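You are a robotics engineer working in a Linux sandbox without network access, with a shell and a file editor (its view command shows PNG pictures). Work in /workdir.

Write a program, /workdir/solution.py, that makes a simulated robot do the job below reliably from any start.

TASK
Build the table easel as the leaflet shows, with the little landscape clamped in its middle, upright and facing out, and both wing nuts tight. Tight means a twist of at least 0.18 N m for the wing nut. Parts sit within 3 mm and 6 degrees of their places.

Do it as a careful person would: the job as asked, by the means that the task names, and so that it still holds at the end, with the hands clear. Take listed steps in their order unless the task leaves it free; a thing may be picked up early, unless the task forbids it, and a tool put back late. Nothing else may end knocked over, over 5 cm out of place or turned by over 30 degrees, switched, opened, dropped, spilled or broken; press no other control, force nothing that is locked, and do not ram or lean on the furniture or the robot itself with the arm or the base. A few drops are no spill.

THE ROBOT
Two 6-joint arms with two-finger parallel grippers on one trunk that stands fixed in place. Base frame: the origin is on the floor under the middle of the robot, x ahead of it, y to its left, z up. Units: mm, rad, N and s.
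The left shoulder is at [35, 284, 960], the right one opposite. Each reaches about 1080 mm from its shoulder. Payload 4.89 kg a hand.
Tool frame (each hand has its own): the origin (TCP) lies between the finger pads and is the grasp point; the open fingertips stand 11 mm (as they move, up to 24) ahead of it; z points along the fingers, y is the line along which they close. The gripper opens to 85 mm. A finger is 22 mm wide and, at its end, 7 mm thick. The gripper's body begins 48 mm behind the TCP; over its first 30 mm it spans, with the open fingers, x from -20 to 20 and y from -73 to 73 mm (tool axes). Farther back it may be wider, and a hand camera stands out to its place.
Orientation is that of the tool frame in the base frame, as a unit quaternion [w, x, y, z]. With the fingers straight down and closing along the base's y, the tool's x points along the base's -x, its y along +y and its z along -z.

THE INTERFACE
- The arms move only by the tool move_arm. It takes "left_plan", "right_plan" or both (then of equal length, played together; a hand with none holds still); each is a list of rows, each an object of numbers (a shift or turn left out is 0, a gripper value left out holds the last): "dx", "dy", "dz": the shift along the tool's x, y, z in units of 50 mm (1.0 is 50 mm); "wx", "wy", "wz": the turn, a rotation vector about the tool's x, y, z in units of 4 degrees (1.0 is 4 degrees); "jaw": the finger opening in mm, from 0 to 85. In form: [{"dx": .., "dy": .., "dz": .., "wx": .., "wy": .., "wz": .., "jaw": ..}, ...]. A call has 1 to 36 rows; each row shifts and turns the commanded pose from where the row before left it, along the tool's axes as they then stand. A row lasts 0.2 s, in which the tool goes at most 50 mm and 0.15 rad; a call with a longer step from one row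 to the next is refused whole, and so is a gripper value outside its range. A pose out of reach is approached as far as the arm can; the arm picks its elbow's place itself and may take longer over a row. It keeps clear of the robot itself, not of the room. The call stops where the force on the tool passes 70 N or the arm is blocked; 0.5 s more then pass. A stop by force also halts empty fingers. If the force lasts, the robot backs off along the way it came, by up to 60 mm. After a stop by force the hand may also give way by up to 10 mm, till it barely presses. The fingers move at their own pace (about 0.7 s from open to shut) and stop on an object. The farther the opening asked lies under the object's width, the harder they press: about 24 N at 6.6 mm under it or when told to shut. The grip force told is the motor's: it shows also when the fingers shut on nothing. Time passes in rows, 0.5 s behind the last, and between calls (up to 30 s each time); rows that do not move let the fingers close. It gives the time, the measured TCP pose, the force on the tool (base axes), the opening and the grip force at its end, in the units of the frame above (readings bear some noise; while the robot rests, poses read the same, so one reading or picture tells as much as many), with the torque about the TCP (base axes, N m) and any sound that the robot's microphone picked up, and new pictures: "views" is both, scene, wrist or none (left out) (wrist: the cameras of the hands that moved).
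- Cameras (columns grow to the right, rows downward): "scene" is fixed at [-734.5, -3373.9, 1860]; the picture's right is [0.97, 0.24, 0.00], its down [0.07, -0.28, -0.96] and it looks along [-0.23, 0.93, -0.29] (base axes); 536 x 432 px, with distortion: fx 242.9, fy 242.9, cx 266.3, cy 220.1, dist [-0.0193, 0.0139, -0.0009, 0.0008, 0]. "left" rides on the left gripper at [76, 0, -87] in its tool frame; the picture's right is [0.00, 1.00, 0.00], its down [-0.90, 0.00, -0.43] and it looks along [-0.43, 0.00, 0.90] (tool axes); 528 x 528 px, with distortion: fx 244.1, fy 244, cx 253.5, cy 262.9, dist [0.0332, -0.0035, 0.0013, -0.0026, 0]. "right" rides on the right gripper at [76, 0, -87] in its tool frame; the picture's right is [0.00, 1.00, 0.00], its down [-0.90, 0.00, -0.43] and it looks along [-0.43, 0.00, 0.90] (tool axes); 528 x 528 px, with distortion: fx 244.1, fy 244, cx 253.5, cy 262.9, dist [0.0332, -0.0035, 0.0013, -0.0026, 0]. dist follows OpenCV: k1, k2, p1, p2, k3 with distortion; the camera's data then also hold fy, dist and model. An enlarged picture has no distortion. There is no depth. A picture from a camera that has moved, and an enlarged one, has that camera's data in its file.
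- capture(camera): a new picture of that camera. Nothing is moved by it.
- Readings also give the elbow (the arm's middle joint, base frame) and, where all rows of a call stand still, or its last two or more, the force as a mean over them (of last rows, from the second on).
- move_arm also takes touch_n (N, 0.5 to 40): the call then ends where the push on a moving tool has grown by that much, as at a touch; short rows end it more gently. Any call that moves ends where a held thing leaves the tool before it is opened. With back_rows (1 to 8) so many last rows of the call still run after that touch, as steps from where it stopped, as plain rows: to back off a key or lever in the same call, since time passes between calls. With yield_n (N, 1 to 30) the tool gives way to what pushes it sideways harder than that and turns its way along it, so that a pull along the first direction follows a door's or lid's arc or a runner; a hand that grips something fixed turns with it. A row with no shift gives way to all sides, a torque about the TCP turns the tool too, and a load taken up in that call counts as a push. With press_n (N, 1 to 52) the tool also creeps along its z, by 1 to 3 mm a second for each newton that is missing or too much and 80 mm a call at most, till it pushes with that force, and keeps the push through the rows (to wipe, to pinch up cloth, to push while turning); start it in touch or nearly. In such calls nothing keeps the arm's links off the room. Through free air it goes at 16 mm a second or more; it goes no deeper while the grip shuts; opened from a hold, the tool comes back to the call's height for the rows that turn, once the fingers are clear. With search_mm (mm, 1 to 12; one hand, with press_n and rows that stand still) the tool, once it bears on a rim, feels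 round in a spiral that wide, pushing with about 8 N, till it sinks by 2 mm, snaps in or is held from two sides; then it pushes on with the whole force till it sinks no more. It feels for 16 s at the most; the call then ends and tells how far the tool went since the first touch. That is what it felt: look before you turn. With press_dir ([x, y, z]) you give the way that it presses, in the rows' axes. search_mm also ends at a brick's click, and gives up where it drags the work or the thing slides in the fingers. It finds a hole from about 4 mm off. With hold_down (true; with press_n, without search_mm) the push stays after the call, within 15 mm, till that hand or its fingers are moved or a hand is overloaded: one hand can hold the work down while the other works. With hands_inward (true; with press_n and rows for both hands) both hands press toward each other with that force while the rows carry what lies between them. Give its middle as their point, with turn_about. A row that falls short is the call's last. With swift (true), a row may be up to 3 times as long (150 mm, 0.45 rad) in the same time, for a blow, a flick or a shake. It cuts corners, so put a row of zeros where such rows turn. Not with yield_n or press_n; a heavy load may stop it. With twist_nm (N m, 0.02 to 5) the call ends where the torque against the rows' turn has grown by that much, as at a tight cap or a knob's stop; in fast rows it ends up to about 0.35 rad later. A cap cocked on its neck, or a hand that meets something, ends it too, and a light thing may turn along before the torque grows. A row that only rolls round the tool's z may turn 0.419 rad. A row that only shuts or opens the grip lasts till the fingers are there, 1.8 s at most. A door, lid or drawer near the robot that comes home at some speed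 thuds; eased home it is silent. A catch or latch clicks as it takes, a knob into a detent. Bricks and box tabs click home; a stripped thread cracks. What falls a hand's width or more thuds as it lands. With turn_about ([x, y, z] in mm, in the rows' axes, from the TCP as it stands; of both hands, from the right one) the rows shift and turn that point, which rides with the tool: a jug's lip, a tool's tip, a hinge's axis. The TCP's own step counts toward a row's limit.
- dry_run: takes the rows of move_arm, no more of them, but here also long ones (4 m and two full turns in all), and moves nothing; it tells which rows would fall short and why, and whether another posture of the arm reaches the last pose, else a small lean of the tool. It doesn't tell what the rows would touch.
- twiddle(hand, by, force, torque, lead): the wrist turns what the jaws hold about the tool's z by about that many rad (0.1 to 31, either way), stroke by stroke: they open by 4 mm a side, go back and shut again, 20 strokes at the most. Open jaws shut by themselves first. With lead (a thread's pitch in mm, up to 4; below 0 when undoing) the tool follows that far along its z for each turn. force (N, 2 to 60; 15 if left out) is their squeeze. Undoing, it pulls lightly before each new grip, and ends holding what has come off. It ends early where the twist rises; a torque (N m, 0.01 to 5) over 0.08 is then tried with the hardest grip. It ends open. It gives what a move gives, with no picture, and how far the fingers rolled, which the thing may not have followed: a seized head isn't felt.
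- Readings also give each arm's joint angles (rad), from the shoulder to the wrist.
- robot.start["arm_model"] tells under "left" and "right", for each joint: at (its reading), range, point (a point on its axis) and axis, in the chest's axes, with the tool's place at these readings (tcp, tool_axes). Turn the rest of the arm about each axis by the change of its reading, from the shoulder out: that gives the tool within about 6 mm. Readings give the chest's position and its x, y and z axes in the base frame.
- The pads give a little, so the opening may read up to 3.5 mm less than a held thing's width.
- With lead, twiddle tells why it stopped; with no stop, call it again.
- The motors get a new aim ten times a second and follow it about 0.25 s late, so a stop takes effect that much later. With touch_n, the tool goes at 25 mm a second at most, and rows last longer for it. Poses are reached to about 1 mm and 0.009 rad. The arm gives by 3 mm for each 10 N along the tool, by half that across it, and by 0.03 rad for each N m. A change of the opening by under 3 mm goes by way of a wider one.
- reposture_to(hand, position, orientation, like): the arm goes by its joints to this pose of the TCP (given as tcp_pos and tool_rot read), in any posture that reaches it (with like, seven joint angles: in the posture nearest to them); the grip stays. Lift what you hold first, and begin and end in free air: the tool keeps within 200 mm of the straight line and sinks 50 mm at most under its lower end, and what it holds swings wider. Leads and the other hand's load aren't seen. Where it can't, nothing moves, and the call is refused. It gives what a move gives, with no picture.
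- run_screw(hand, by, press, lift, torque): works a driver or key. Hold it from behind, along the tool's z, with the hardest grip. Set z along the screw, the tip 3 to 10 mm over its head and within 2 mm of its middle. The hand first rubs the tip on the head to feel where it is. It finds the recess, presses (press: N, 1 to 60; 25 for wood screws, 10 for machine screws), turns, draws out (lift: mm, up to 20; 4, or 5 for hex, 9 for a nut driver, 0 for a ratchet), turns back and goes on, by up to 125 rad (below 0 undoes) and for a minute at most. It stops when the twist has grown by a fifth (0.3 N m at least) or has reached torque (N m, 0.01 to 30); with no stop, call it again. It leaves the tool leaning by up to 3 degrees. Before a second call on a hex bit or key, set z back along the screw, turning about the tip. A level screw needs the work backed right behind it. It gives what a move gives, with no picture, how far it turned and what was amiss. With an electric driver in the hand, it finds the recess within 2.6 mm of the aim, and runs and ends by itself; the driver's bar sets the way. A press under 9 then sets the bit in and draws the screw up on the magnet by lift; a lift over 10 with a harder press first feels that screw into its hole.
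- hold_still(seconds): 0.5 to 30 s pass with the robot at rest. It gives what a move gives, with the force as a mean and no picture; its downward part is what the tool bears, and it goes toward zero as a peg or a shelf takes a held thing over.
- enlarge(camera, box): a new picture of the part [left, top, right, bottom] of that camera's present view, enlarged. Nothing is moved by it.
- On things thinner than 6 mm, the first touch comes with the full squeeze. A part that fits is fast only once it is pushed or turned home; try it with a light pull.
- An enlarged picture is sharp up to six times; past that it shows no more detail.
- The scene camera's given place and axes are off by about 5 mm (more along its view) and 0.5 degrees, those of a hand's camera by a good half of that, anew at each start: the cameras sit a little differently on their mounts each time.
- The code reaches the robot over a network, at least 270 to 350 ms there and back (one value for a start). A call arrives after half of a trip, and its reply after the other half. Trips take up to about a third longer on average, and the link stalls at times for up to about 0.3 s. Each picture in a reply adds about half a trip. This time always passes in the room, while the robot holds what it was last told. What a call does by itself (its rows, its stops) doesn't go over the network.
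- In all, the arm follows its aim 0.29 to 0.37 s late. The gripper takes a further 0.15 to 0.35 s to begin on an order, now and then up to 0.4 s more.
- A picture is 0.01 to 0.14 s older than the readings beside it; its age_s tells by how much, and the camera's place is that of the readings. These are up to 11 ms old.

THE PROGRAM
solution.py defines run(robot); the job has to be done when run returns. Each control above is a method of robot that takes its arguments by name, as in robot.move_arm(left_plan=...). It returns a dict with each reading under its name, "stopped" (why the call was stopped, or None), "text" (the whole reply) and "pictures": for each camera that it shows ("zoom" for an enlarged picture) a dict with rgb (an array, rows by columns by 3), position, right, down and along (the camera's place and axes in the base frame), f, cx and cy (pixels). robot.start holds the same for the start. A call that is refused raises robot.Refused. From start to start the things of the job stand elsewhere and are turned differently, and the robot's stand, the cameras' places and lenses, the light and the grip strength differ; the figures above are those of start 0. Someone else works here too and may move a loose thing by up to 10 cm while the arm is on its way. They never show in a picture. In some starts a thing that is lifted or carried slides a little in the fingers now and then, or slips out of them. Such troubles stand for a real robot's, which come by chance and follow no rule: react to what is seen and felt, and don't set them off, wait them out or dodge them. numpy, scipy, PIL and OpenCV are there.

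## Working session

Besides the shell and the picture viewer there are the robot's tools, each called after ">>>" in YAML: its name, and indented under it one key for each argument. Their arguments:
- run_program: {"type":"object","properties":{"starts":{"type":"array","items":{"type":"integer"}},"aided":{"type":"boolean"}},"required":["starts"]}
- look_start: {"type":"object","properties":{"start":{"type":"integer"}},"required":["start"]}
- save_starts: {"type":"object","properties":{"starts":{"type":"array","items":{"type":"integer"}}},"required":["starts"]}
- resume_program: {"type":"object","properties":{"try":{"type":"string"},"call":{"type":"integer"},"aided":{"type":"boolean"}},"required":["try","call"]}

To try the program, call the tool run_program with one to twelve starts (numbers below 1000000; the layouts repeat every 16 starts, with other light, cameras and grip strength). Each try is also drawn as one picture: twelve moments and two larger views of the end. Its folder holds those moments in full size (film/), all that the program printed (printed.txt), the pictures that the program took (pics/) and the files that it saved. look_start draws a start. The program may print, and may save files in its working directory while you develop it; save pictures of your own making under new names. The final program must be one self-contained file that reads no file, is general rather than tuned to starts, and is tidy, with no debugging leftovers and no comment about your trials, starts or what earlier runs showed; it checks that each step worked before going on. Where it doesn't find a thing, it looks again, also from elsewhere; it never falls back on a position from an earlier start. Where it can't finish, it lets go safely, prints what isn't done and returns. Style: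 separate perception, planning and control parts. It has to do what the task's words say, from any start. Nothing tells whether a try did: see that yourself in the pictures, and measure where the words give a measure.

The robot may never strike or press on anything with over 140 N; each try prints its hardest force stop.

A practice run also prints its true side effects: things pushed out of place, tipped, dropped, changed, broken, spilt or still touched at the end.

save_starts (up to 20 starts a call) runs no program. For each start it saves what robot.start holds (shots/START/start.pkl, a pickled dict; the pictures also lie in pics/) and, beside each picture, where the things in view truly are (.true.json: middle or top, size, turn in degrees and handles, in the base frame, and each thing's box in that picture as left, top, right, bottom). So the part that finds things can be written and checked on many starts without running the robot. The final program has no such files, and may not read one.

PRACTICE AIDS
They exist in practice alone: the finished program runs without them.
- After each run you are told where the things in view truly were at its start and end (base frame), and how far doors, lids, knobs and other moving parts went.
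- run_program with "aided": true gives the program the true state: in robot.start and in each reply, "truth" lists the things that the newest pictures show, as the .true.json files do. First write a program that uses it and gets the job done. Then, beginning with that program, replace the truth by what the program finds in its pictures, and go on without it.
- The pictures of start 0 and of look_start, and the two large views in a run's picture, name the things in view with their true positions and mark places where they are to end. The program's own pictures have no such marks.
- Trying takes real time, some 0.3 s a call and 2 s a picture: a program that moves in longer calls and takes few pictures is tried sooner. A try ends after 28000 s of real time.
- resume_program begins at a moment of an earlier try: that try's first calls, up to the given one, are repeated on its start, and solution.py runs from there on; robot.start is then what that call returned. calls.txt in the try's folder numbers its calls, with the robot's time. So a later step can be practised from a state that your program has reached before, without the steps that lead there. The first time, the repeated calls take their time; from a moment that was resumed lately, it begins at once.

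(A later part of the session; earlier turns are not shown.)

```bash
cd /workdir; cat src/g_control.py src/j_job.py
```

```text
# ======================================================================================
# Control, part 1: one hand's moves, grip and camera.
# ======================================================================================

class Trouble(Exception):
    """A step did not work out."""


class NoWay(Trouble):
    """An arm has no clear way to where it is wanted."""


class Slipped(Trouble):
    """A part has slipped out of the fingers."""


class Askew(Trouble):
    """A part is no longer held as it was gripped."""


class Hand:
    """One arm with its gripper and camera, and its latest readings."""

    def __init__(self, robot, side):
        self.robot, self.side = robot, side
        start = robot.start
        model = start["arm_model"][side]
        self.arm = Kinematics(model, np.array(start["chest position"]))
        self.take_readings(start)
        self.aim, self.doubt = self.tool, 0.0
        self.mount = Mount(pose_from_axes(model["tool_axes"], self.tool[:3, 3]), start["pictures"][side])
        self.calibrated = False
        self.load = self.hold = None    # the part in the hand, and the grip on it as it now is

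    @property
    def held(self):
        """The load's pose in the tool frame."""
        return inv(self.hold.pose)

    def take_readings(self, reply):
        def reading(name):
            return np.array(reply[f"{self.side}_{name}"], float)

        w, x, y, z = reading("tool_rot")
        self.tool = shift(*reading("tcp_pos"))
        self.tool[:3, :3] = Rotation.from_quat([x, y, z, w]).as_matrix()
        self.joints = np.delete(reading("joint angles"), 2)
        self.opening = float(reading("finger_gap"))
        self.force = reading("mean force" if f"{self.side}_mean force" in reply else "ft_force")
        self.torque = reading("ft_torque")
        self.stopped = reply["stopped"]

    def follow(self, poses, jaw=None, **options):
        """Take the tool through the poses, one row each. Returns whether it got to the end."""
        for start in range(0, len(poses), 36):
            path = [self.aim] + poses[start:start + 36]
            steps = np.array([pose_twist(inv(a) @ b) for a, b in zip(path, path[1:])])
            rows = [dict(zip(("dx", "dy", "dz", "wx", "wy", "wz"), row))
                    for row in (steps / np.repeat([50, 4 * DEG], 3)).round(6).tolist()]
            if jaw is not None and start == 0:
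                rows[0]["jaw"] = float(jaw)
            self.take_readings(self.robot.move_arm(**{f"{self.side}_plan": rows}, **options))
            self.update_aim(path, np.abs(steps[:, :3]).sum() + 200 * np.abs(steps[:, 3:]).sum())
            if self.load:
                self.check_hold()
            if self.stopped:
                return False
        return True

    def check_hold(self):
        if self.opening < 1.5 or self.stopped_by("left the tool"):
            raise Slipped(f"the {self.load.kind} slipped out of the fingers")
        if abs(self.opening - self.hold.width) > 4.0:
            self.hold = self.hold._replace(width=self.opening, mounts=False)
            raise Askew(f"the {self.load.kind} turned in the fingers")

    def update_aim(self, path, length):
        """Keep track of the commanded pose. Each move lands a little off it, so weigh the readings in."""
        if not self.stopped and gap_between(path[-1], self.tool)[0] > 7 + 0.4 * np.linalg.norm(self.force):
            self.stopped = "short of its aim"
        if self.stopped and self.stopped_by("as was asked"):
            fine = [pose for a, b in zip(path, path[1:]) for pose in between(a, b, 0.25, 0.1)]
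            self.aim = min(fine, key=lambda pose: np.dot(gap_between(pose, self.tool), (1, 2)))
            self.doubt += 0.5
        elif self.stopped:
            self.aim, self.doubt = self.tool, 4.0
        elif length > 1e-3:
            self.aim = path[-1]
            self.doubt += 0.03 + (length / 200) ** 2
            if np.linalg.norm(self.force) < 3.0:
                gain = self.doubt / (self.doubt + 1)
                self.aim = self.aim @ twist_pose(gain * pose_twist(inv(self.aim) @ self.tool))
                self.doubt = gain

    def stopped_by(self, words):
        return words in (self.stopped or "")

    def line(self, goal, step=30.0, angle=6.0, **options):
        """A straight move, by at most a step (mm) and an angle (degrees) in each row."""
        return self.follow(between(self.aim, goal, step, angle)[1:], **options)

    def travel(self, joints, step):
        """Follow a route of joint angles, starting and ending softly."""
        poses = self.arm.forward(joints)[0]
        steps = np.array([gap_between(a, b) for a, b in zip(poses, poses[1:])]) / (step, step / 6)
        rows = np.r_[0, np.cumsum(steps.max(axis=1) + 1e-6)]
        count = math.ceil(rows[-1]) + 2
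        pace = np.minimum(1.0, np.minimum(np.arange(count) + 1, count - np.arange(count)) / 2.0)
        marks = np.cumsum(pace) / pace.sum() * rows[-1]
        even = np.stack([np.interp(marks, rows, angles) for angles in joints.T], axis=1)
        return self.follow(list(self.arm.forward(even)[0]))

    def feel(self, goal, force, step):
        """Move straight toward the goal until the push grows by the force. Returns how far it is still off."""
        way = unit(goal[:3, 3] - self.tool[:3, 3])
        self.line(goal, step, touch_n=force)
        return float((goal[:3, 3] - self.tool[:3, 3]) @ way)

    def grip(self, opening):
        self.follow([self.aim], jaw=opening)
        return self.opening

    def rest(self, seconds=0.6):
        """Stand still and take the mean force."""
        self.take_readings(self.robot.hold_still(seconds=seconds))
        return self.force

    def picture(self):
        return self.view(self.robot.capture(camera=self.side)["pictures"][self.side])

    def close_up(self, points, border=8.0):
        """An enlarged picture that holds these points (base frame), with a border (mm) around them."""
        local = apply(inv(self.tool @ self.mount.camera), points)
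        pixels = project(self.mount.lens, local)
        size = np.array(self.mount.lens["rgb"].shape[1::-1]) - 1.0
        border *= self.mount.lens["f"] / max(np.median(local[:, 2]), 50.0)
        low, high = np.clip(pixels.min(axis=0) - border, 0, size), np.clip(pixels.max(axis=0) + border, 0, size)
        half = np.clip((high - low).max(), size.min() / 5, size.min()) / 2
        middle = np.clip((low + high) / 2, half, size - half)
        box = np.rint(np.r_[middle - half, middle + half]).astype(int).tolist()
        return self.view(self.robot.enlarge(camera=self.side, box=box)["pictures"]["zoom"])

    def view(self, picture):
        """A picture as a view. It also tells where the tool has come to rest."""
        view = View(picture, self.mount, self.opening)
        self.tool = view.tool
        return view


class Rig:
    """Both arms in the scene. One works at a time, while the other is parked."""

    def __init__(self, robot):
        hands = [Hand(robot, side) for side in ("left", "right")]
        self.centre = np.mean([hand.tool[:3, 3] for hand in hands], axis=0)
        nearest = min(np.linalg.norm((self.centre - hand.arm.foot)[:2]) for hand in hands)
        self.scene = Scene(self.centre[2] - 25, nearest + 330)
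        self.planners = [Planner(hand, other, self.scene) for hand, other in (hands, hands[::-1])]
        self.parked = []

    def surveyor(self):
        """The planner of the arm that is nearer to the work."""
        return min(self.planners, key=lambda planner: np.linalg.norm(planner.arm.foot - self.centre))

    def park(self, planner):
        if planner not in self.parked:
            self.follow_route(planner, planner.arm.tool(planner.PARKED))
            self.parked.append(planner)

    def go(self, planner, goal, jaw=None):
        """Take a hand to a tool pose through free air, and set its fingers to an opening there."""
        self.park(next(other for other in self.planners if other is not planner))
        self.parked = [other for other in self.parked if other is not planner]
        self.follow_route(planner, goal, jaw)

    def follow_route(self, planner, goal, jaw=None):
        hand = planner.hand
        route = planner.route(goal, jaw)
        if route is None:
            raise NoWay(f"the {hand.side} arm finds no clear way")
        if not hand.travel(route, 28.0 if hand.load else 36.0):
            trouble = NoWay(f"the {hand.side} arm was {hand.stopped}")
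            planner.bumps = np.vstack([planner.bumps, hand.joints])
            reached = np.argmin([planner.travel(joints) for joints in route])
            hand.travel(np.vstack([hand.joints, route[reached::-1][:20]]), 20.0)
            raise trouble
        if jaw and abs(jaw - hand.opening) > 1.0:
            hand.grip(jaw)


# ======================================================================================
# Control, part 4: the steps of the job.
# ======================================================================================

ORDER = ("upright", "ledge", "canvas", "clamp", "rail", "nut")
BEARS_ON = {"upright": (), "ledge": ("upright",), "canvas": ("ledge",), "clamp": ("upright", "canvas"),
            "rail": ("upright", "clamp"), "nut": ("rail",)}
NUDGES = ((0, 0), (0, 0), (0, -1), (1, 0), (0, 1), (-1, 0))    # mm along the seat's x and y, try after try
SEATED = 2.8    # mm over its seat at which a part counts as down
STAYS = {"upright": 18.0, "ledge": math.inf, "clamp": math.inf}    # and up to which it stays in if it is let go


class Builder:
    """Takes the parts up and mounts them, in the leaflet's order."""

    ROUNDS = 14      # carries allowed for one part
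    SETBACKS = 5     # and how many of them may go wrong

    def __init__(self, robot):
        self.rig = Rig(robot)
        self.scene = self.rig.scene
        self.looker = Looker(self.rig)
        self.chooser = Chooser(self.scene, self.rig.planners)
        self.faults = []

    def carrier(self):
        """The planner of the hand that holds a part, or None."""
        return next((planner for planner in self.rig.planners if planner.hand.load), None)

    def approach(self, thing, carry):
        """Bring the open hand to stand before the thing. Returns whether it still lies as was planned for."""
        planner, grip = carry.planner, carry.grip
        self.rig.go(planner, thing.pose @ grip.tip @ grip.pose @ shift(z=-STANDOFF), grip.opening)
        return (self.looker.check_loose(planner, thing)
                and self.chooser.pick_cost(planner, thing, thing.pose, grip) < math.inf)

    def grasp(self, thing, hand, grip):
        """Close the hand on the thing before which it stands."""
        tool, before, rise = thing.pose @ grip.tip @ grip.pose, hand.aim, dip(thing, grip)
        hand.line(between(before, tool, 9.0, 180)[1])
        reached = hand.feel(tool, 5.0, 4.0) < 4.0
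        if reached:
            hand.grip(0.0)
            if rise > 1.0:
                hand.line(raised(hand.aim, rise), 6.0)
        least = HUB / 2 if thing.kind == "nut" and not grip.mounts else grip.width - 4.5
        if not reached or not least < hand.opening < grip.width + 2.0:
            hand.grip(grip.opening)
            hand.line(before, 8.0)
            raise Trouble(f"the fingers missed the {thing.kind}")
        along = (inv(hand.tool) @ raised(thing.pose @ grip.tip, rise) - inv(grip.pose))[:3, 3]
        hand.load, hand.hold = thing, grip._replace(pose=grip.pose @ shift(-along[0], 0, -along[2]), width=hand.opening)
        thing.pose = thing.seat = None
        self.scene.holder_empty |= thing is self.scene.canvas

    def release(self, planner):
        """Open the hand and take it off its part."""
        hand, thing = planner.hand, planner.hand.load
        thing.pose, hand.load = hand.tool @ hand.held, None
        hand.grip(hand.hold.opening)
        hand.line(self.chooser.retreat(planner, thing, hand.aim, hand.hold.opening)[1], 8.0)

    def fetch(self, kind):
        """Take up the next part of a kind. Returns what to do with it, or None if things lie otherwise by now."""
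        for thing in self.scene.of_kind(kind):
            if thing.pose is None:
                self.looker.relocate(self.rig.surveyor(), thing, self.scene.base.middle)
                return None
        thing, carry = self.chooser.next_carry(kind)
        if carry is None:
            self.looker.relocate(self.rig.surveyor(), thing, thing.middle)
            raise Trouble(f"no hand can get at the {kind}")
        hand = carry.planner.hand
        if not hand.calibrated:
            self.looker.calibrate(carry.planner)
        if not self.approach(thing, carry):
            return None
        self.grasp(thing, hand, carry.grip)
        if kind == "canvas" and carry.seat is None:
            thing.rest = nearest_rest(kind, carry.goal)
        hand.line(raised(hand.aim, LIFT), 8.0)
        return carry

    def set_down(self, carry):
        """Put the held part on the table."""
        planner, hand = carry.planner, carry.planner.hand
        thing, hold = hand.load, hand.hold
        self.rig.go(planner, raised(carry.goal, LIFT) @ hold.pose)
        seen = self.looker.fit_load(hand, [hand.picture()]) > 0.5
        if not seen:
            hand.hold = hold
        if hand.feel(raised(carry.goal, 5) @ hand.hold.pose, 3.0, 5.0) > 2.5 and seen:
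            self.scene.shunned.append(carry.goal[:3, 3])
            hand.line(raised(carry.goal, LIFT) @ hand.hold.pose, 8.0)
            raise Trouble(f"something lies where the {thing.kind} was to be put")
        hand.feel(raised(carry.goal, -8) @ hand.hold.pose, 2.5, 1.0)
        self.release(planner)
        self.scene.put(thing, settled(thing.kind, carry.goal, self.scene.table))
        self.looker.check_loose(planner, thing)

    def sight(self, planner, seat):
        """Look at the held part and at where it is to go. Returns the pose that it should end in."""
        hand, kind = planner.hand, planner.hand.load.kind
        entry = raised(self.scene.base.pose @ seat, ENTRY[kind])
        views, corners = [hand.picture()], hand.load.shape.corners
        held, low = apply(hand.tool @ hand.held, corners), corners[:, 2] <= LEDGE_TOP
        in_view = views[0].shows(held) & (corners[:, 2] <= CANVAS_TOP)
        views.append(hand.close_up(np.vstack([held[low | in_view], apply(entry, corners[low])]), 25.0))
        if self.looker.fit_load(hand, views) < 0.4:
            raise Askew(f"the {kind} does not sit in the fingers as it should")
        if self.looker.fit_easel(hand, views, BEARS_ON[kind]) < 0.35:
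            self.looker.relocate_easel()
            raise Trouble("the easel was not where it had been")
        goal = self.scene.seat_pose(kind, seat, views[0].eye)
        return self.looker.fit_stud(hand, goal, views[1:]) if kind == "nut" else goal

    def enter(self, hand, tools):
        """Feel the held part through these tool poses, from the first on. Returns whether it went in."""
        if hand.load.kind not in ("upright", "canvas"):
            return hand.follow(through(tools, 1.1, 2.0)[1:], touch_n=3.0) and hand.force[2] < 3
        deeper = 4.0 - hand.feel(raised(tools[1], -4.0), 2.0, 0.7)
        tools = [hand.aim] + [raised(tool, -deeper) for tool in tools[2:]]
        return hand.follow(through(tools, 2.5, 2.0), touch_n=10.0) and hand.force[2] < 3

    def lower(self, hand, goal):
        """Take a part that has entered down to its seat. Returns how far over it the part bears on something."""
        for nudge in NUDGES:
            tool = goal @ shift(*nudge) @ hand.hold.pose
            if hand.tool[2, 3] > tool[2, 3] + 7:
                hand.feel(raised(tool, 4), 8.0, 3.0)
            if hand.tool[2, 3] < tool[2, 3] + 7:
                hand.feel(raised(tool, -5), 5.0, 1.0)
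            height = hand.tool[2, 3] - tool[2, 3]
            if height < -SEATED and not hand.stopped:
                height = math.inf
            if height < SEATED:
                break
            if hand.load.kind != "upright":
                self.looker.fit_load(hand, [hand.picture()])
            hand.line(raised(goal, (hand.tool @ hand.held)[2, 3] - goal[2, 3] + 3) @ hand.hold.pose, 3.0, 2.0)
        return height

    def withdraw(self, hand, goal):
        """Draw a part up off the easel. Returns False, with the part pushed back, if the easel clings to it."""
        tool = goal @ hand.hold.pose
        depth = ENTRY[hand.load.kind] + tool[2, 3] - hand.tool[2, 3]
        clear = raised(hand.aim, max(depth, 0) + HOVER[hand.load.kind])
        drawn = hand.line(clear, 5.0) if depth < 5 else hand.feel(clear, 4.0, 3.0) < 3
        if drawn and hand.rest()[2] > -3.0:
            return True
        hand.feel(raised(tool, -5), 12.0, 2.0)
        return False

    def insert(self, carry):
        """Bring the held part into its seat, or else back to where it is clear of the easel."""
        planner, hand, seat = carry.planner, carry.planner.hand, carry.seat
        kind = hand.load.kind
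        stages = entry_stages(kind, seat)
        self.rig.go(planner, self.scene.base.pose @ seat @ stages[0] @ hand.hold.pose)
        for nudge in np.multiply(NUDGES, 2 if kind in SLIDERS else 1):
            goal = self.sight(planner, seat)
            tools = [goal @ shift(*nudge) @ stage @ hand.hold.pose for stage in stages]
            if not self.chooser.has_room(planner, [tools[1], goal @ hand.hold.pose]):
                raise NoWay(f"the arm has no room to mount the {kind} as it is held")
            hand.line(tools[1], 10.0)
            if kind == "nut":
                wrench = Wrench(hand, goal @ shift(*nudge))
                if wrench.catch():
                    return self.fasten(hand, wrench, seat)
            elif (self.enter(hand, tools[1:]) and self.lower(hand, goal) < STAYS.get(kind, SEATED)
                  or not self.withdraw(hand, goal)):
                return self.leave(planner, goal, seat)
            hand.line(tools[0], 6.0, 3.0)
        raise Trouble(f"the {kind} does not go in")

    def leave(self, planner, goal, seat):
        """Let go of a part in its seat and see how it sits there; grip it again and put it right if need be."""
        hand, part, grip = planner.hand, planner.hand.load, planner.hand.hold
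        for tries_left in (2, 1, 0):
            self.release(planner)
            part.pose, part.seat = goal, seat
            off = self.looker.fit_mounted(hand, part)
            if off is None:
                part.seat = None
                return self.looker.relocate(planner, part, goal[:3, 3])
            if off[2] < 2.0 and (part.kind != "canvas" or abs(off[0]) < 1.5):
                return None
            if not tries_left:
                return self.faults.append(f"the {part.kind} does not sit quite in its place")
            goal = self.scene.seat_pose(part.kind, seat, goal[:3, 3])
            self.grasp(part, hand, grip)
            if part.kind == "canvas":
                hand.line(raised(hand.aim, 3.0))
                hand.line(raised(goal, max(off[2], 0) + 3.0) @ hand.hold.pose, 3.0)
            self.lower(hand, goal)

    def fasten(self, hand, wrench, seat):
        """Tighten a nut that has caught, and take the hand off it."""
        nut, hand.load = hand.load, None
        try:
            wrench.tighten()
        finally:
            hand.grip(wrench.OPEN)
            hand.line(raised(hand.aim, STANDOFF), 8.0)
        nut.pose, nut.seat = wrench.seat @ turn("z", -wrench.angle), seat
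        if wrench.height > 3.0:
            self.faults.append("a nut has jammed above the rail")

    def recover(self, planner):
        """Find the part that has slipped out of a hand."""
        hand = planner.hand
        thing, hand.load = hand.load, None
        hand.grip(hand.hold.opening)
        self.looker.relocate(planner, thing, (hand.tool @ hand.held)[:3, 3])

    def advance(self, kind, may_mount):
        """One carry of a part of this kind: into a seat, or to a better place on the table."""
        try:
            carry = self.chooser.onward(self.carrier(), may_mount) if self.carrier() else self.fetch(kind)
            if carry and carry.seat is None:
                self.set_down(carry)
            elif carry:
                self.insert(carry)
            if carry and kind == "canvas":
                self.looker.check_facing(carry.planner)
        except Slipped as trouble:
            print(trouble)
            self.recover(self.carrier())

    def mount(self, kind):
        """Bring one more part of a kind into a free seat."""
        open_seats, setbacks, may_mount = len(self.scene.open_seats(kind)), 0, True
        for _ in range(self.ROUNDS):
            try:
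                self.advance(kind, may_mount)
            except Trouble as trouble:
                print(trouble)
                setbacks += 1
                may_mount = setbacks % 2 == 1 and not isinstance(trouble, Askew)
            if len(self.scene.open_seats(kind)) < open_seats:
                return
            if setbacks > self.SETBACKS:
                break
        raise Trouble(f"the {kind} could not be mounted")

    def build(self):
        self.looker.survey()
        self.scene.face_out()
        for kind in ORDER:
            while self.scene.open_seats(kind):
                self.mount(kind)

    def put_away(self):
        """Take what is still held to a free place on the table."""
        if self.carrier():
            self.advance(self.carrier().hand.load.kind, False)

    def let_go(self):
        """Lower what is still held straight down, till it touches, and open the hand."""
        planner = self.carrier()
        if planner:
            hand = planner.hand
            hand.feel(raised(hand.aim, self.scene.table - hand.tool[2, 3]), 3.0, 5.0)
            self.release(planner)

    def park(self):
        for planner in self.rig.planners:
            self.rig.park(planner)


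def run(robot):
    builder = Builder(robot)
    for step in builder.build, builder.put_away, builder.put_away, builder.let_go, builder.park:
        try:
            step()
        except (Trouble, robot.Refused) as trouble:
            print(trouble)
    missing = collections.Counter(kind for kind in ORDER for _ in builder.scene.open_seats(kind))
    faults = builder.faults + [f"{count} x {kind} not mounted" for kind, count in missing.items()]
    print("Not done: " + "; ".join(faults) if faults else "The easel is built.")
```

```bash
cd /workdir; cat src/h_looking.py; cat dev/hook.py
```

```text
# ======================================================================================
# Control, part 2: taking the cameras to where they can find and follow things.
# ======================================================================================

# How far each part may sit off in its seat: shifts (mm) and turns (degrees) along its axes.
PLAY = {"upright": ((0.25, 0.25, 0.3), (0.5, 0.6, 0.7)), "ledge": ((0.6, 0.6, 0.4), (0.5, 0.3, 0.4)),
        "canvas": ((2.0, 0.7, 0.4), (1.0, 0.3, 0.5)), "clamp": ((0.6, 0.6, 0.4), (0.5, 0.3, 0.4)),
        "rail": ((1.0, 1.0, 0.4), (0.4, 0.3, 0.8)), "nut": ((0.5, 0.5, 1.0), (1.0, 1.0, 4.0))}
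SAG = 0.3    # degrees by which the weight on the ledge draws the uprights forward in their mortises


class Looker:
    """Keeps the scene true to the table."""

    def __init__(self, rig):
        self.rig, self.scene = rig, rig.scene
        self.random = np.random.default_rng(0)
        self.vouched = None    # a thing that shows poorly from close by, but that a search found in its place

    def visit(self, planner, options, take):
        """Go to each (tool pose, joint angles) option, the nearest next, and take pictures there."""
        options, views = list(options), []
        while options:
            pose, _ = options.pop(int(np.argmin([planner.travel(joints) for _, joints in options])))
            try:
                self.rig.go(planner, pose)
            except NoWay as trouble:
                print(trouble)
                continue
            views.append(take())
        return views

    def ring(self, planner, centre):
        """Wide views outward from over a point of the table, four ways."""
        options = []
        for bearing in range(0, 360, 90):
            for radius in (300, 220, 140):
                target = centre + apply(turn("z", bearing), (radius, 0, 0))
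                poses = planner.view_poses(target, (470,), (20,), (bearing + 180, bearing + 160, bearing + 200))
                if poses:
                    options.append(poses[0])
                    break
        return self.visit(planner, options, planner.hand.picture)

    def measure_table(self, planner):
        """Two views side by side, and the level on which they agree."""
        hand, target = planner.hand, self.rig.centre - 280 * UP
        options = planner.view_poses(target, (470, 520), (20,))
        if not options:
            raise Trouble("there is no place to see the table from")
        pose, _ = min(options, key=lambda option: planner.travel(option[1]))
        inward = unit((planner.arm.foot - pose[:3, 3]) * (1, 1, 0))
        views = []
        for spot in (pose, shift(*(110 * np.cross(UP, inward) + 15 * inward)) @ pose):
            self.rig.go(planner, spot, 85.0)
            views.append(hand.picture())
        return views, table_height(views, target)

    def find_base(self, views, centre):
        """The base, and with it the table's true height, which may lie a little off the centre's."""
        scene, base, best = self.scene, self.scene.base, (0.0, None)
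        for offset in (-6, -20, 8, -34):
            scene.table = centre[2] + offset
            for _, pose in scene.candidates(base, views, centre, 400)[:2]:
                pose = fit_pose(base.shape, pose, views, sliding(base.shape, pose, 3, 1, 6))
                best = max(best, (scene.likeness(base, pose, views), pose), key=first)
            if best[0] > 0.6:
                break
        if best[0] < 0.35:
            raise Trouble("the base is not to be seen")
        base.pose = best[1]
        scene.table = base.pose[2, 3]

    def look_around_base(self, planner):
        """Wide and close views of the base from five places, as unlike as the arm can reach."""
        hand, base = planner.hand, self.scene.base
        options = planner.view_poses(base.middle, (400, 480, 560), (10, 35, 52))

        def novelty(option):
            pose = option[0]
            unlike = min(gap_between(pose, other)[1] + 1.5 * lean(inv(pose) @ other) for other, _ in chosen)
            return unlike - 0.05 * np.linalg.norm(pose[:3, 3] - base.middle)

        chosen = sorted(options, key=lambda option: planner.travel(option[1]))[:1]
        while len(chosen) < min(5, len(options)):
            chosen.append(max(options, key=novelty))
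        views = self.visit(planner, chosen, lambda: (hand.picture(), hand.close_up(base.corners, 20)))
        if len(views) < 2:
            raise Trouble(f"the {hand.side} hand cannot see the base")
        return zip(*views)

    def calibrate(self, planner):
        """Look at the base from several sides and correct the camera's mount. Returns the wide views."""
        scene, base, mount = self.scene, self.scene.base, planner.hand.mount
        for _ in range(3):
            wide, close = self.look_around_base(planner)
            blockers = scene.blockers(base)
            pose = fit_pose(base.shape, base.pose, wide, sliding(base.shape, base.pose, 10, 2, 12), blockers)
            pose = calibrate(mount, base.shape, pose, close, sliding(base.shape, pose, 5, 2, 5), blockers)
            if agreement(base.shape, pose, close, blockers) > 0.6:
                scene.move_easel(pose)
                mount.table_colour = table_colour(wide, pose[:3, 3], pose[2, 3])
                planner.hand.calibrated = True
                return list(wide)
            mount.correction = np.eye(4)
            self.find_easel(wide)
        raise Trouble(f"the {planner.hand.side} hand's views of the base do not agree")

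    def survey(self):
        """Find the table and all things on it."""
        scene, planner = self.scene, self.rig.surveyor()
        views, level = self.measure_table(planner)
        centre = np.r_[self.rig.centre[:2], level]
        scene.headroom = level + SHAPES["leaflet"].high[2] + 10
        views += self.ring(planner, centre)
        self.find_base(views, centre)
        views += self.calibrate(planner)
        scene.table = scene.base.pose[2, 3]
        lost = scene.find([thing for thing in scene.things if thing is not scene.holder], views, centre, 560)
        if lost:
            views += self.look_over(planner, scene.base.middle, 3) + self.ring(planner, scene.base.middle)
            lost = scene.find(lost, views, scene.base.middle, 560)
        for thing in scene.leaflet, scene.canvas:
            if thing.pose is None:
                raise Trouble(f"the {thing.kind} is not to be seen")
        scene.map_clutter(views)
        scene.mark_ground()
        for thing in lost:
            if self.examine(planner, thing, views, scene.base.middle, 560):
                scene.map_clutter(views)
                scene.mark_ground()

    def check_loose(self, planner, thing):
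        """Fit a thing on the table anew from close by, or else search for it. Returns whether it was in its place."""
        scene, views = self.scene, [planner.hand.close_up(thing.corners)]
        freedom = sliding(thing.shape, thing.pose, 3.0, 8.0 if thing.kind == "nut" else 2.0, 0.5)
        pose = fit_pose(thing.shape, thing.pose, views, freedom, scene.blockers(thing))
        vouched, self.vouched = self.vouched, None
        moved = np.linalg.norm(apply(pose, thing.shape.corners) - thing.corners, axis=1).mean()
        if scene.likeness(thing, pose, views) > (0.36 if moved < 6 else scene.LIKE):
            scene.put(thing, pose)
        elif thing is not vouched:
            middle = thing.middle
            self.relocate(planner, thing, middle)
            self.vouched = thing if np.linalg.norm(thing.middle - middle) < 5 else None
            return False
        return True

    def look_over(self, planner, centre, count, take=None):
        """Views of a point of the table, wide unless told otherwise, from a few places that lie apart."""
        options = planner.view_poses(centre, (340, 430, 520), (10, 30, 45))
        chosen = sorted(options, key=lambda option: planner.travel(option[1]))[:1]

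        def novelty(option):
            eye = (option[0] @ planner.hand.mount.camera)[:3, 3]
            apart = min(np.linalg.norm(eye - (other @ planner.hand.mount.camera)[:3, 3]) for other, _ in chosen)
            return min(apart, 220) - 0.4 * np.linalg.norm(eye - centre) - 30 * planner.travel(option[1])

        while len(chosen) < min(count, len(options)):
            chosen.append(max(options, key=novelty))
        return self.visit(planner, chosen, take or planner.hand.picture)

    def sweep(self, planner):
        """Wide views all over the table, from other sides each time."""
        points = self.random.permutation(self.scene.patch_points())
        options = [planner.view_poses(point, (430, 520), (10, 25)) for point in points[spread_out(points, 8)]]
        chosen = [some[self.random.integers(len(some))] for some in options if some]
        return self.visit(planner, chosen, planner.hand.picture)

    def relocate(self, planner, thing, near):
        """Find a thing that is not where it was: near that point first, then all over the table."""
        scene, centre = self.scene, np.r_[near[:2], self.scene.table]
        thing.pose = None
        views = self.look_over(planner, centre, 2)
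        if self.is_seated(thing, views) or self.examine(planner, thing, views, centre, 240):
            return
        views += self.sweep(planner)
        if not self.is_seated(thing, views) and not self.examine(planner, thing, views, scene.base.middle, 560):
            raise Trouble(f"the {thing.kind} is lost")

    def examine(self, planner, thing, views, centre, radius):
        """Go through the places where the views may show a lost thing, from close by if in doubt.

        Returns whether the thing was found.
        """
        scene = self.scene
        for likeness, pose in scene.suspects(thing, views, centre, radius)[:3]:
            if likeness > 0.3 and (likeness < 0.76 or flips_from(thing.kind, pose)):
                corners = apply(pose, thing.shape.corners)
                middle, size = corners.mean(axis=0), np.ptp(corners, axis=0).max()
                close = self.look_over(planner, middle, 2, functools.partial(planner.hand.close_up, corners, 25.0))
                found = scene.suspects(thing, close, middle, 25 + size * 0.6) if close else []
                likeness, pose = found[0] if found else (0.0, None)
            if likeness > scene.LIKE:
                scene.put(thing, pose)
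                if thing is scene.canvas:
                    self.check_facing(planner)
                return True
        return False

    def check_facing(self, planner):
        """See which way round the canvas is, from before it if the arm gets there. If wrong, it is not mounted."""
        canvas = self.scene.canvas
        options = planner.view_poses(canvas.middle, (300, 380, 460), (35, 50))

        def effort(option):
            eye = (option[0] @ planner.hand.mount.camera)[:3, 3]
            frontal = unit(canvas.middle - eye) @ canvas.pose[:3, 1]
            return abs(frontal) < 0.45, frontal < 0, planner.travel(option[1])

        for _ in range(2):
            if not self.scene.turn_canvas(self.visit(planner, sorted(options, key=effort)[:1], planner.hand.picture)):
                break

    def is_seated(self, thing, views):
        """Whether a lost part has dropped into its seat; if so, that is noted."""
        scene = self.scene
        for seat in scene.open_seats(thing.kind) if thing.kind != "nut" else ():
            pose = fit_pose(thing.shape, scene.base.pose @ seat, views, freedom_in(np.eye(4), (1.5,) * 3, (1,) * 3),
                            scene.blockers())
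            if scene.likeness(thing, pose, views) > scene.LIKE:
                thing.pose, thing.seat = pose, seat
                return True
        return False

    def find_easel(self, views):
        """Find the base, which is not where it was."""
        scene, parts = self.scene, self.scene.easel()
        poses = [part.pose for part in parts]
        for part in parts:
            part.pose = None
        found = scene.candidates(scene.base, views, poses[0][:3, 3], 240)
        for part, pose in zip(parts, poses):
            part.pose = pose
        if not found or found[0][0] < 0.4:
            raise Trouble("the base is lost")
        both_ways = [found[0][1] @ turn("z", yaw) for yaw in (0, 180)]
        scene.move_easel(max(both_ways, key=lambda pose: pose[:3, 0] @ poses[0][:3, 0]))

    def relocate_easel(self):
        """See where the easel stands, with a hand whose view no part blocks."""
        planner = next(planner for planner in self.rig.planners if not planner.hand.load)
        views = self.look_over(planner, self.scene.base.middle, 3)
        if self.fit_easel(planner.hand, views, ()) < 0.55:
            self.find_easel(views)

    def fit_load(self, hand, views):
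        """Fit the held part anew, from farther off if it has slid. Returns how well it agrees with the views."""
        shape, guess, blockers = hand.load.shape, views[-1].tool @ hand.held, self.scene.blockers()
        turns = {"ledge": (1.0, 1.5, 0.3), "nut": (0.5, 1.5, 4.0)}.get(hand.load.kind, (0.1, 1.5, 0.1))
        best, score, strained = guess, -1.0, False
        for loose in (1.0, 3.0, 7.0):
            freedom = freedom_in(inv(hand.held), (1.5 * loose, 0.7, 1.2 * loose), np.multiply(turns, (1, loose, 1)))
            pose = fit_pose(shape, guess, views, freedom, blockers)
            share = agreement(shape, pose, views, blockers)
            if share > score + (-0.03 if strained else 0.06 + loose / 70):
                best, score = pose, share
            strained = gap_between(guess, best)[0] > 2 * loose
            if score > 0.8 and not strained:
                break
        hand.hold = hand.hold._replace(pose=inv(best) @ views[-1].tool)
        return score

    def fit_easel(self, hand, views, kinds):
        """Fit the base anew, and then the mounted parts of these kinds. Returns how well the easel agrees."""
        scene, base = self.scene, self.scene.base
        load = [(hand.load.shape, hand.tool @ hand.held)] if hand.load else []
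        blockers = scene.blockers(base) + load
        pose, score = base.pose, -1.0
        for loose in (1.0, 4.0):
            freedom = sliding(base.shape, base.pose, loose, loose / 2, 0.3)
            fitted = fit_pose(base.shape, base.pose, views, freedom, blockers)
            share = agreement(base.shape, fitted, views, blockers, credit=3.0)
            if share > score + 0.08:
                pose, score = fitted, share
            if score > 0.85:
                break
        scene.move_easel(pose)
        outlines = visible_edges(base.shape, pose, views, blockers)
        sag = 0.0 if scene.open_seats("ledge") else SAG
        for part in scene.easel():
            if part.kind in kinds:
                blockers = scene.blockers(part) + load
                guess = base.pose @ turn("x", sag) @ part.seat if part.kind == "upright" else part.pose
                part.pose = fit_pose(part.shape, guess, views, freedom_in(np.eye(4), *PLAY[part.kind]), blockers)
                outlines += visible_edges(part.shape, part.pose, views, blockers)
        return share_found(outlines, credit=3.0)

    def fit_stud(self, hand, seat, views):
        """A nut's seat, moved from the middle of the rail's hole to where the stud stands in it."""
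        freedom = freedom_in(np.eye(4), (1.0, 1.0, 0.2), ())
        pose = fit_pose(SHAPES["stud"], seat, views, freedom, [(hand.load.shape, hand.tool @ hand.held)])
        return raised(pose, seat[2, 3] - pose[2, 3])

    def fit_mounted(self, hand, part):
        """Fit a part that was just mounted. Returns its shift from its seat, or None if it is not to be seen there."""
        views, scene = [hand.picture()], self.scene
        self.fit_easel(hand, views, ())
        blockers, guess, score = scene.blockers(part), part.pose, -1.0
        for loose in (1.0, 3.0, 9.0):
            shifts, turns = PLAY[part.kind]
            shifts = np.multiply(shifts, (min(loose, 4.0), 1, loose))
            pose = fit_pose(part.shape, guess, views, freedom_in(np.eye(4), shifts, turns), blockers)
            share = agreement(part.shape, pose, views, blockers)
            if share > score + 0.1:
                part.pose, score = pose, share
        return (inv(scene.base.pose) @ part.pose - part.seat)[:3, 3] if score > 0.3 else None


# ---------------- dev hook ----------------
import pickle, json, time, os, traceback
np.set_printoptions(precision=1, suppress=True, linewidth=170)
CFG = json.load(open('/workdir/dev/cfg.json'))
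LOG = open('log.txt', 'w')
def log(*a):
    LOG.write(' '.join(map(str, a)) + '\n'); LOG.flush()
class Spy:
    def __init__(self, robot):
        self.r, self.n, self.start, self.Refused, self.truth, self.t = robot, 0, robot.start, robot.Refused, {}, 0
    def __getattr__(self, name):
        def call(**kw):
            if DROP['at'] is not None and name == 'move_arm':
                key = [k for k in kw if k.endswith('plan')][0]; rows = kw[key]
                if 'touch_n' in kw: DROP['at'] = None
                elif len(rows) >= DROP['at']:
                    at, DROP['at'] = DROP['at'], None; DROP['left'] -= 1; log('DROPPING at row', at)
                    rows = rows[:at + 1]; rows[max(at - 3, 0)]['jaw'] = 23.0
                    call(**{key: rows}); call(**{key: [{}] * 3}); reply = call(**{key: [{'jaw': 0.0}]})
                    return dict(reply, stopped='the held thing left the tool')
                else: DROP['at'] -= len(rows)
            reply = getattr(self.r, name)(**kw); self.n += 1
            side = 'left' if 'left_plan' in kw or kw.get('camera') == 'left' else 'right'
            if name == 'hold_still': side = getattr(self, 'side', 'right')
            self.side = side
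            o = {k: (len(v) if k.endswith('plan') else v) for k, v in kw.items()}
            jaws = [r['jaw'] for k, v in kw.items() if k.endswith('plan') for r in v if 'jaw' in r]
            g = lambda k: np.array(reply.get(side + '_' + k, np.nan))
            self.t = reply.get('t', self.t)
            if name not in ("capture","enlarge"): log(f'  #{self.n} t{self.t:.0f} {name} {o} {jaws or ""} tcp', g('tcp_pos'), 'F', g('ft_force'), 'T', g('ft_torque') * 100, 'gap', g('finger_gap'), (reply['stopped'] or '').replace('the force on the tool changed by as much as was asked; the commanded pose now lies on the row\'s line, as far along as the tool got','TOUCH').replace('the torque grew by the amount asked; the commanded pose is now the measured one','TWIST'), ' '.join(l for l in reply['text'].split('\n') if 'sound' in l.lower() or 'heard' in l.lower()))
            x = {k: v for k, v in reply.items() if k not in self.start and 'allow' not in k and 'mean force' not in k and k not in ('taken', 'truth') and 'as was asked' not in str(v) and 'amount asked' not in str(v) and k != 'heard'}
            if x: log('     EXTRA', x)
            if reply.get('truth'): self.truth = reply['truth']
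            return reply
        return call
DROP = dict(at=None, left=CFG.get('drops', 0))
SPY = None; BUILDER = None
if CFG.get('until'): ORDER = ORDER[:ORDER.index(CFG['until']) + 1]
NAMES = {'base': 'easel base', 'upright': 'easel upright', 'ledge': 'dark easel ledge', 'canvas': 'little landscape', 'clamp': 'pale easel clamp', 'rail': 'head rail', 'nut': 'wing nut', 'leaflet': 'leaflet'}
def peek(hand, *kinds):
    hand.picture()
    for t in SPY.truth:
        if t['name'] in [NAMES[k] for k in kinds] and (t['name'] != 'wing nut' or np.linalg.norm(t['centre'] - hand.tool[:3, 3]) < 60): log('      truth', t['name'].split()[-1], t['centre'], 'yaw', t['yaw'], 'tilt', t['tilt'], 'foot', t['foot_top_z'][0])
def kind_of(shape): return next(k for k, v in SHAPES.items() if v is shape)
_fit = fit_pose; FITS = []; QUIET = [0]
def fit_pose(shape, guess, views, freedom, blockers=(), search=True):
    pose = _fit(shape, guess, views, freedom, blockers, search)
    if not QUIET[0]:
        k = kind_of(shape); mid = apply(pose, (shape.low + shape.high) / 2)
        T = [t for t in SPY.truth if t['name'] == NAMES.get(k)]
        t = min(T, key=lambda t: np.linalg.norm(t['centre'] - mid)) if T else None
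        log(f'    fit {k} moved', pose_twist(inv(guess) @ pose) * [1, 1, 1, 57.3, 57.3, 57.3], 'agree %.2f' % agreement(shape, pose, views, blockers), *(('vs truth', mid - t['centre'], 'yaw %.1f' % ((heading(pose) - t['yaw'] + 90) % 180 - 90), 'tilt %.1f/%s' % (lean(pose), t['tilt'])) if t else ()))
        for i, v in enumerate(views):
            if not hasattr(v, 'im'): v.im = np.asarray(v.lens['rgb'])[..., ::-1].copy(); v.name = 'ov/%03d_%d.jpg' % (SPY.n, i)
            e = Edges(shape, pose, v, blockers)
            if len(e.points):
                for p, o, s in zip(e.pixels, *e.match(1.5)):
                    cv2.circle(v.im, tuple(np.rint(p * 16).astype(int)), 12, (0, 255, 0) if abs(o) < 1.8 * e.slack and s > .2 else (0, 0, 255), -1, cv2.LINE_AA, 4)
            cv2.imwrite(v.name.replace('/', '_'), v.im)
        if CFG.get('keep'):
            FITS.append(dict(n=SPY.n, kind=k, guess=guess, pose=pose, freedom=freedom, search=search, blockers=[(kind_of(s), p) for s, p in blockers], truth=t,
                             views=[(v.lens, v.mount.given, v.mount.correction, v.mount.table_colour, v.opening) for v in views]))
    return pose
def wrap(cls, name, quiet=False, show=lambda r: ''):
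    f = getattr(cls, name)
    def g(*a, **k):
        t0 = time.process_time(); QUIET[0] += quiet
        if not quiet and QUIET[0] == 0: log(f'> {name}', *[x.kind for x in a if isinstance(x, Thing)], *[x for x in a if isinstance(x, str)])
        try: r = f(*a, **k)
        finally: QUIET[0] -= quiet
        if quiet and QUIET[0] == 0: log(f'< {name} cpu {time.process_time() - t0:.0f}', show(r))
        return r
    setattr(cls, name, g)
def show_carry(r):
    thing, c = r
    return c and f'{thing.kind} {c.planner.hand.side} cost {c.cost:.1f} slant {pose_slant(thing.pose @ c.grip.tip @ c.grip.pose):.0f} open {c.grip.opening} lean {lean(thing.pose):.0f} ' + ('RELAY %s lean %.0f' % (c.goal[:3, 3], lean(c.goal)) if c.seat is None else '')
wrap(Looker, 'find_base', True); wrap(Looker, 'calibrate', True); wrap(Scene, 'find', True, lambda r: [t.kind for t in r]); wrap(Chooser, 'next_carry', True, show_carry)
for n, f in list(vars(Builder).items()):
    if callable(f) and n not in ('__init__', 'carrier', 'build', 'fetch', 'advance'): wrap(Builder, n)
wrap(Scene, 'suspects', True, lambda r: [(round(float(l), 2), apply(p, (0, 0, 0)), round(lean(p))) for l, p in r[:3]]); wrap(Scene, 'turn_canvas', True, str); wrap(Looker, 'relocate'); wrap(Looker, 'relocate_easel')
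_vinit = View.__init__
def vinit(self, picture, mount, opening): _vinit(self, picture, mount, opening); self.opening = opening
View.__init__ = vinit
def save_state(b):
    sc = b.scene
    st = dict(scene={k: getattr(sc, k) for k in ('headroom', 'table', 'clutter', 'patch', 'holder_empty', 'wall')}, things=[{k: v for k, v in vars(t).items() if k != 'shape'} for t in sc.things], centre=b.rig.centre,
              parked=[b.rig.planners.index(p) for p in b.rig.parked],
              hands=[dict(hand={k: (v and tuple(v) if k == 'hold' else v) for k, v in vars(p.hand).items() if k not in ('robot', 'arm', 'mount', 'load')}, mount=vars(p.hand.mount), load=p.hand.load and sc.things.index(p.hand.load)) for p in b.rig.planners],
              start={k: v for k, v in SPY.start.items()})
    try: pickle.dump(st, open('state_%d.pkl' % SPY.n, 'wb')); log('STATE', SPY.n)
    except Exception as e: log('NOSTATE', e)
def load_state(robot, f):
    st = pickle.load(open(f, 'rb')); now = robot.start; robot.start = st['start']; b = Builder(robot); sc = b.scene
    vars(sc).update(st['scene']); b.rig.centre = st['centre']; b.rig.parked = [b.rig.planners[i] for i in st['parked']]
    for t, d in zip(sc.things, st['things']): vars(t).update(d)
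    for p, d in zip(b.rig.planners, st['hands']):
        vars(p.hand).update(d['hand']); p.hand.hold = p.hand.hold and Grip(*p.hand.hold); 't' in now and p.hand.take_readings(now); vars(p.hand.mount).update(d['mount']); p.hand.load = None if d['load'] is None else sc.things[d['load']]
    robot.n = int(f.split('_')[-1][:-4]); b.looker.survey = lambda: None; sc.face_out = lambda: None
    return b
_mount = Builder.mount
def mount(self, *a):
    save_state(self); return _mount(self, *a)
Builder.mount = mount
def after(cls, name, fn):
    f = getattr(cls, name)
    def g(*a, **k):
        r = f(*a, **k); fn(r, *a); return r
    setattr(cls, name, g)
after(Looker, 'fit_mounted', lambda r, s, hand, part: (log('   OFF', part.kind, r), [log('      truth', t['name'].split()[-1], t['centre'], 'yaw', t['yaw'], 'tilt', t['tilt'], 'foot', t['foot_top_z'][0]) for t in SPY.truth if t['name'] in (NAMES['base'], NAMES[part.kind])]))
after(Wrench, 'draw_tight', lambda r, s: log('   TWIST %.2f height %.1f' % (r, s.height)))
after(Scene, 'put', lambda r, s, th, pose: QUIET[0] and log('    put', th.kind, th.middle, 'yaw %.0f lean %.0f' % (heading(pose), lean(pose))))
RND = np.random.default_rng()
def arm_drop(r, s, thing, hand, grip):
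    if thing.kind == 'canvas' and DROP['left'] > 0 and hand.hold.width > 0:
        u = RND.random(); DROP['at'] = int(RND.integers(5, 7) if u < 0.25 else RND.integers(12, 20) if u < 0.65 else RND.integers(20, 34))
after(Builder, 'grasp', arm_drop)
if CFG.get('bias'):
    _sight = Builder.sight; BIAS = RND.choice([-1, 1], 2) * CFG['bias']
    def sight(self, planner, seat):
        goal = _sight(self, planner, seat)
        if planner.hand.load.kind != 'canvas': return goal
        log('BIAS', BIAS); return goal @ shift(y=BIAS[0]) @ turn('z', BIAS[1])
    Builder.sight = sight
_rec = Builder.recover
def recover(self, planner):
    peek(planner.hand, planner.hand.load.kind); return _rec(self, planner)
Builder.recover = recover
_print = print
def print(*a):
    log('PRINT', *a); _print(*a)
_run = run
def run(robot):
    global SPY, Builder
    SPY = Spy(robot); t0 = time.time()
    b = load_state(SPY, CFG['state']) if CFG.get('state') else Builder(SPY)
    try:
        if CFG.get('script'): exec(open(CFG['script']).read(), dict(globals(), b=b, robot=SPY))
        else: Builder = lambda robot: b; _run(SPY)
    except Exception: log(traceback.format_exc()[-900:]); print(traceback.format_exc().split('\n')[-2])
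    save_state(b)
    if FITS: pickle.dump(FITS, open('fits.pkl', 'wb'))
    print('calls', SPY.n, 'cpu', round(time.process_time()), 'real', round(time.time() - t0))
```

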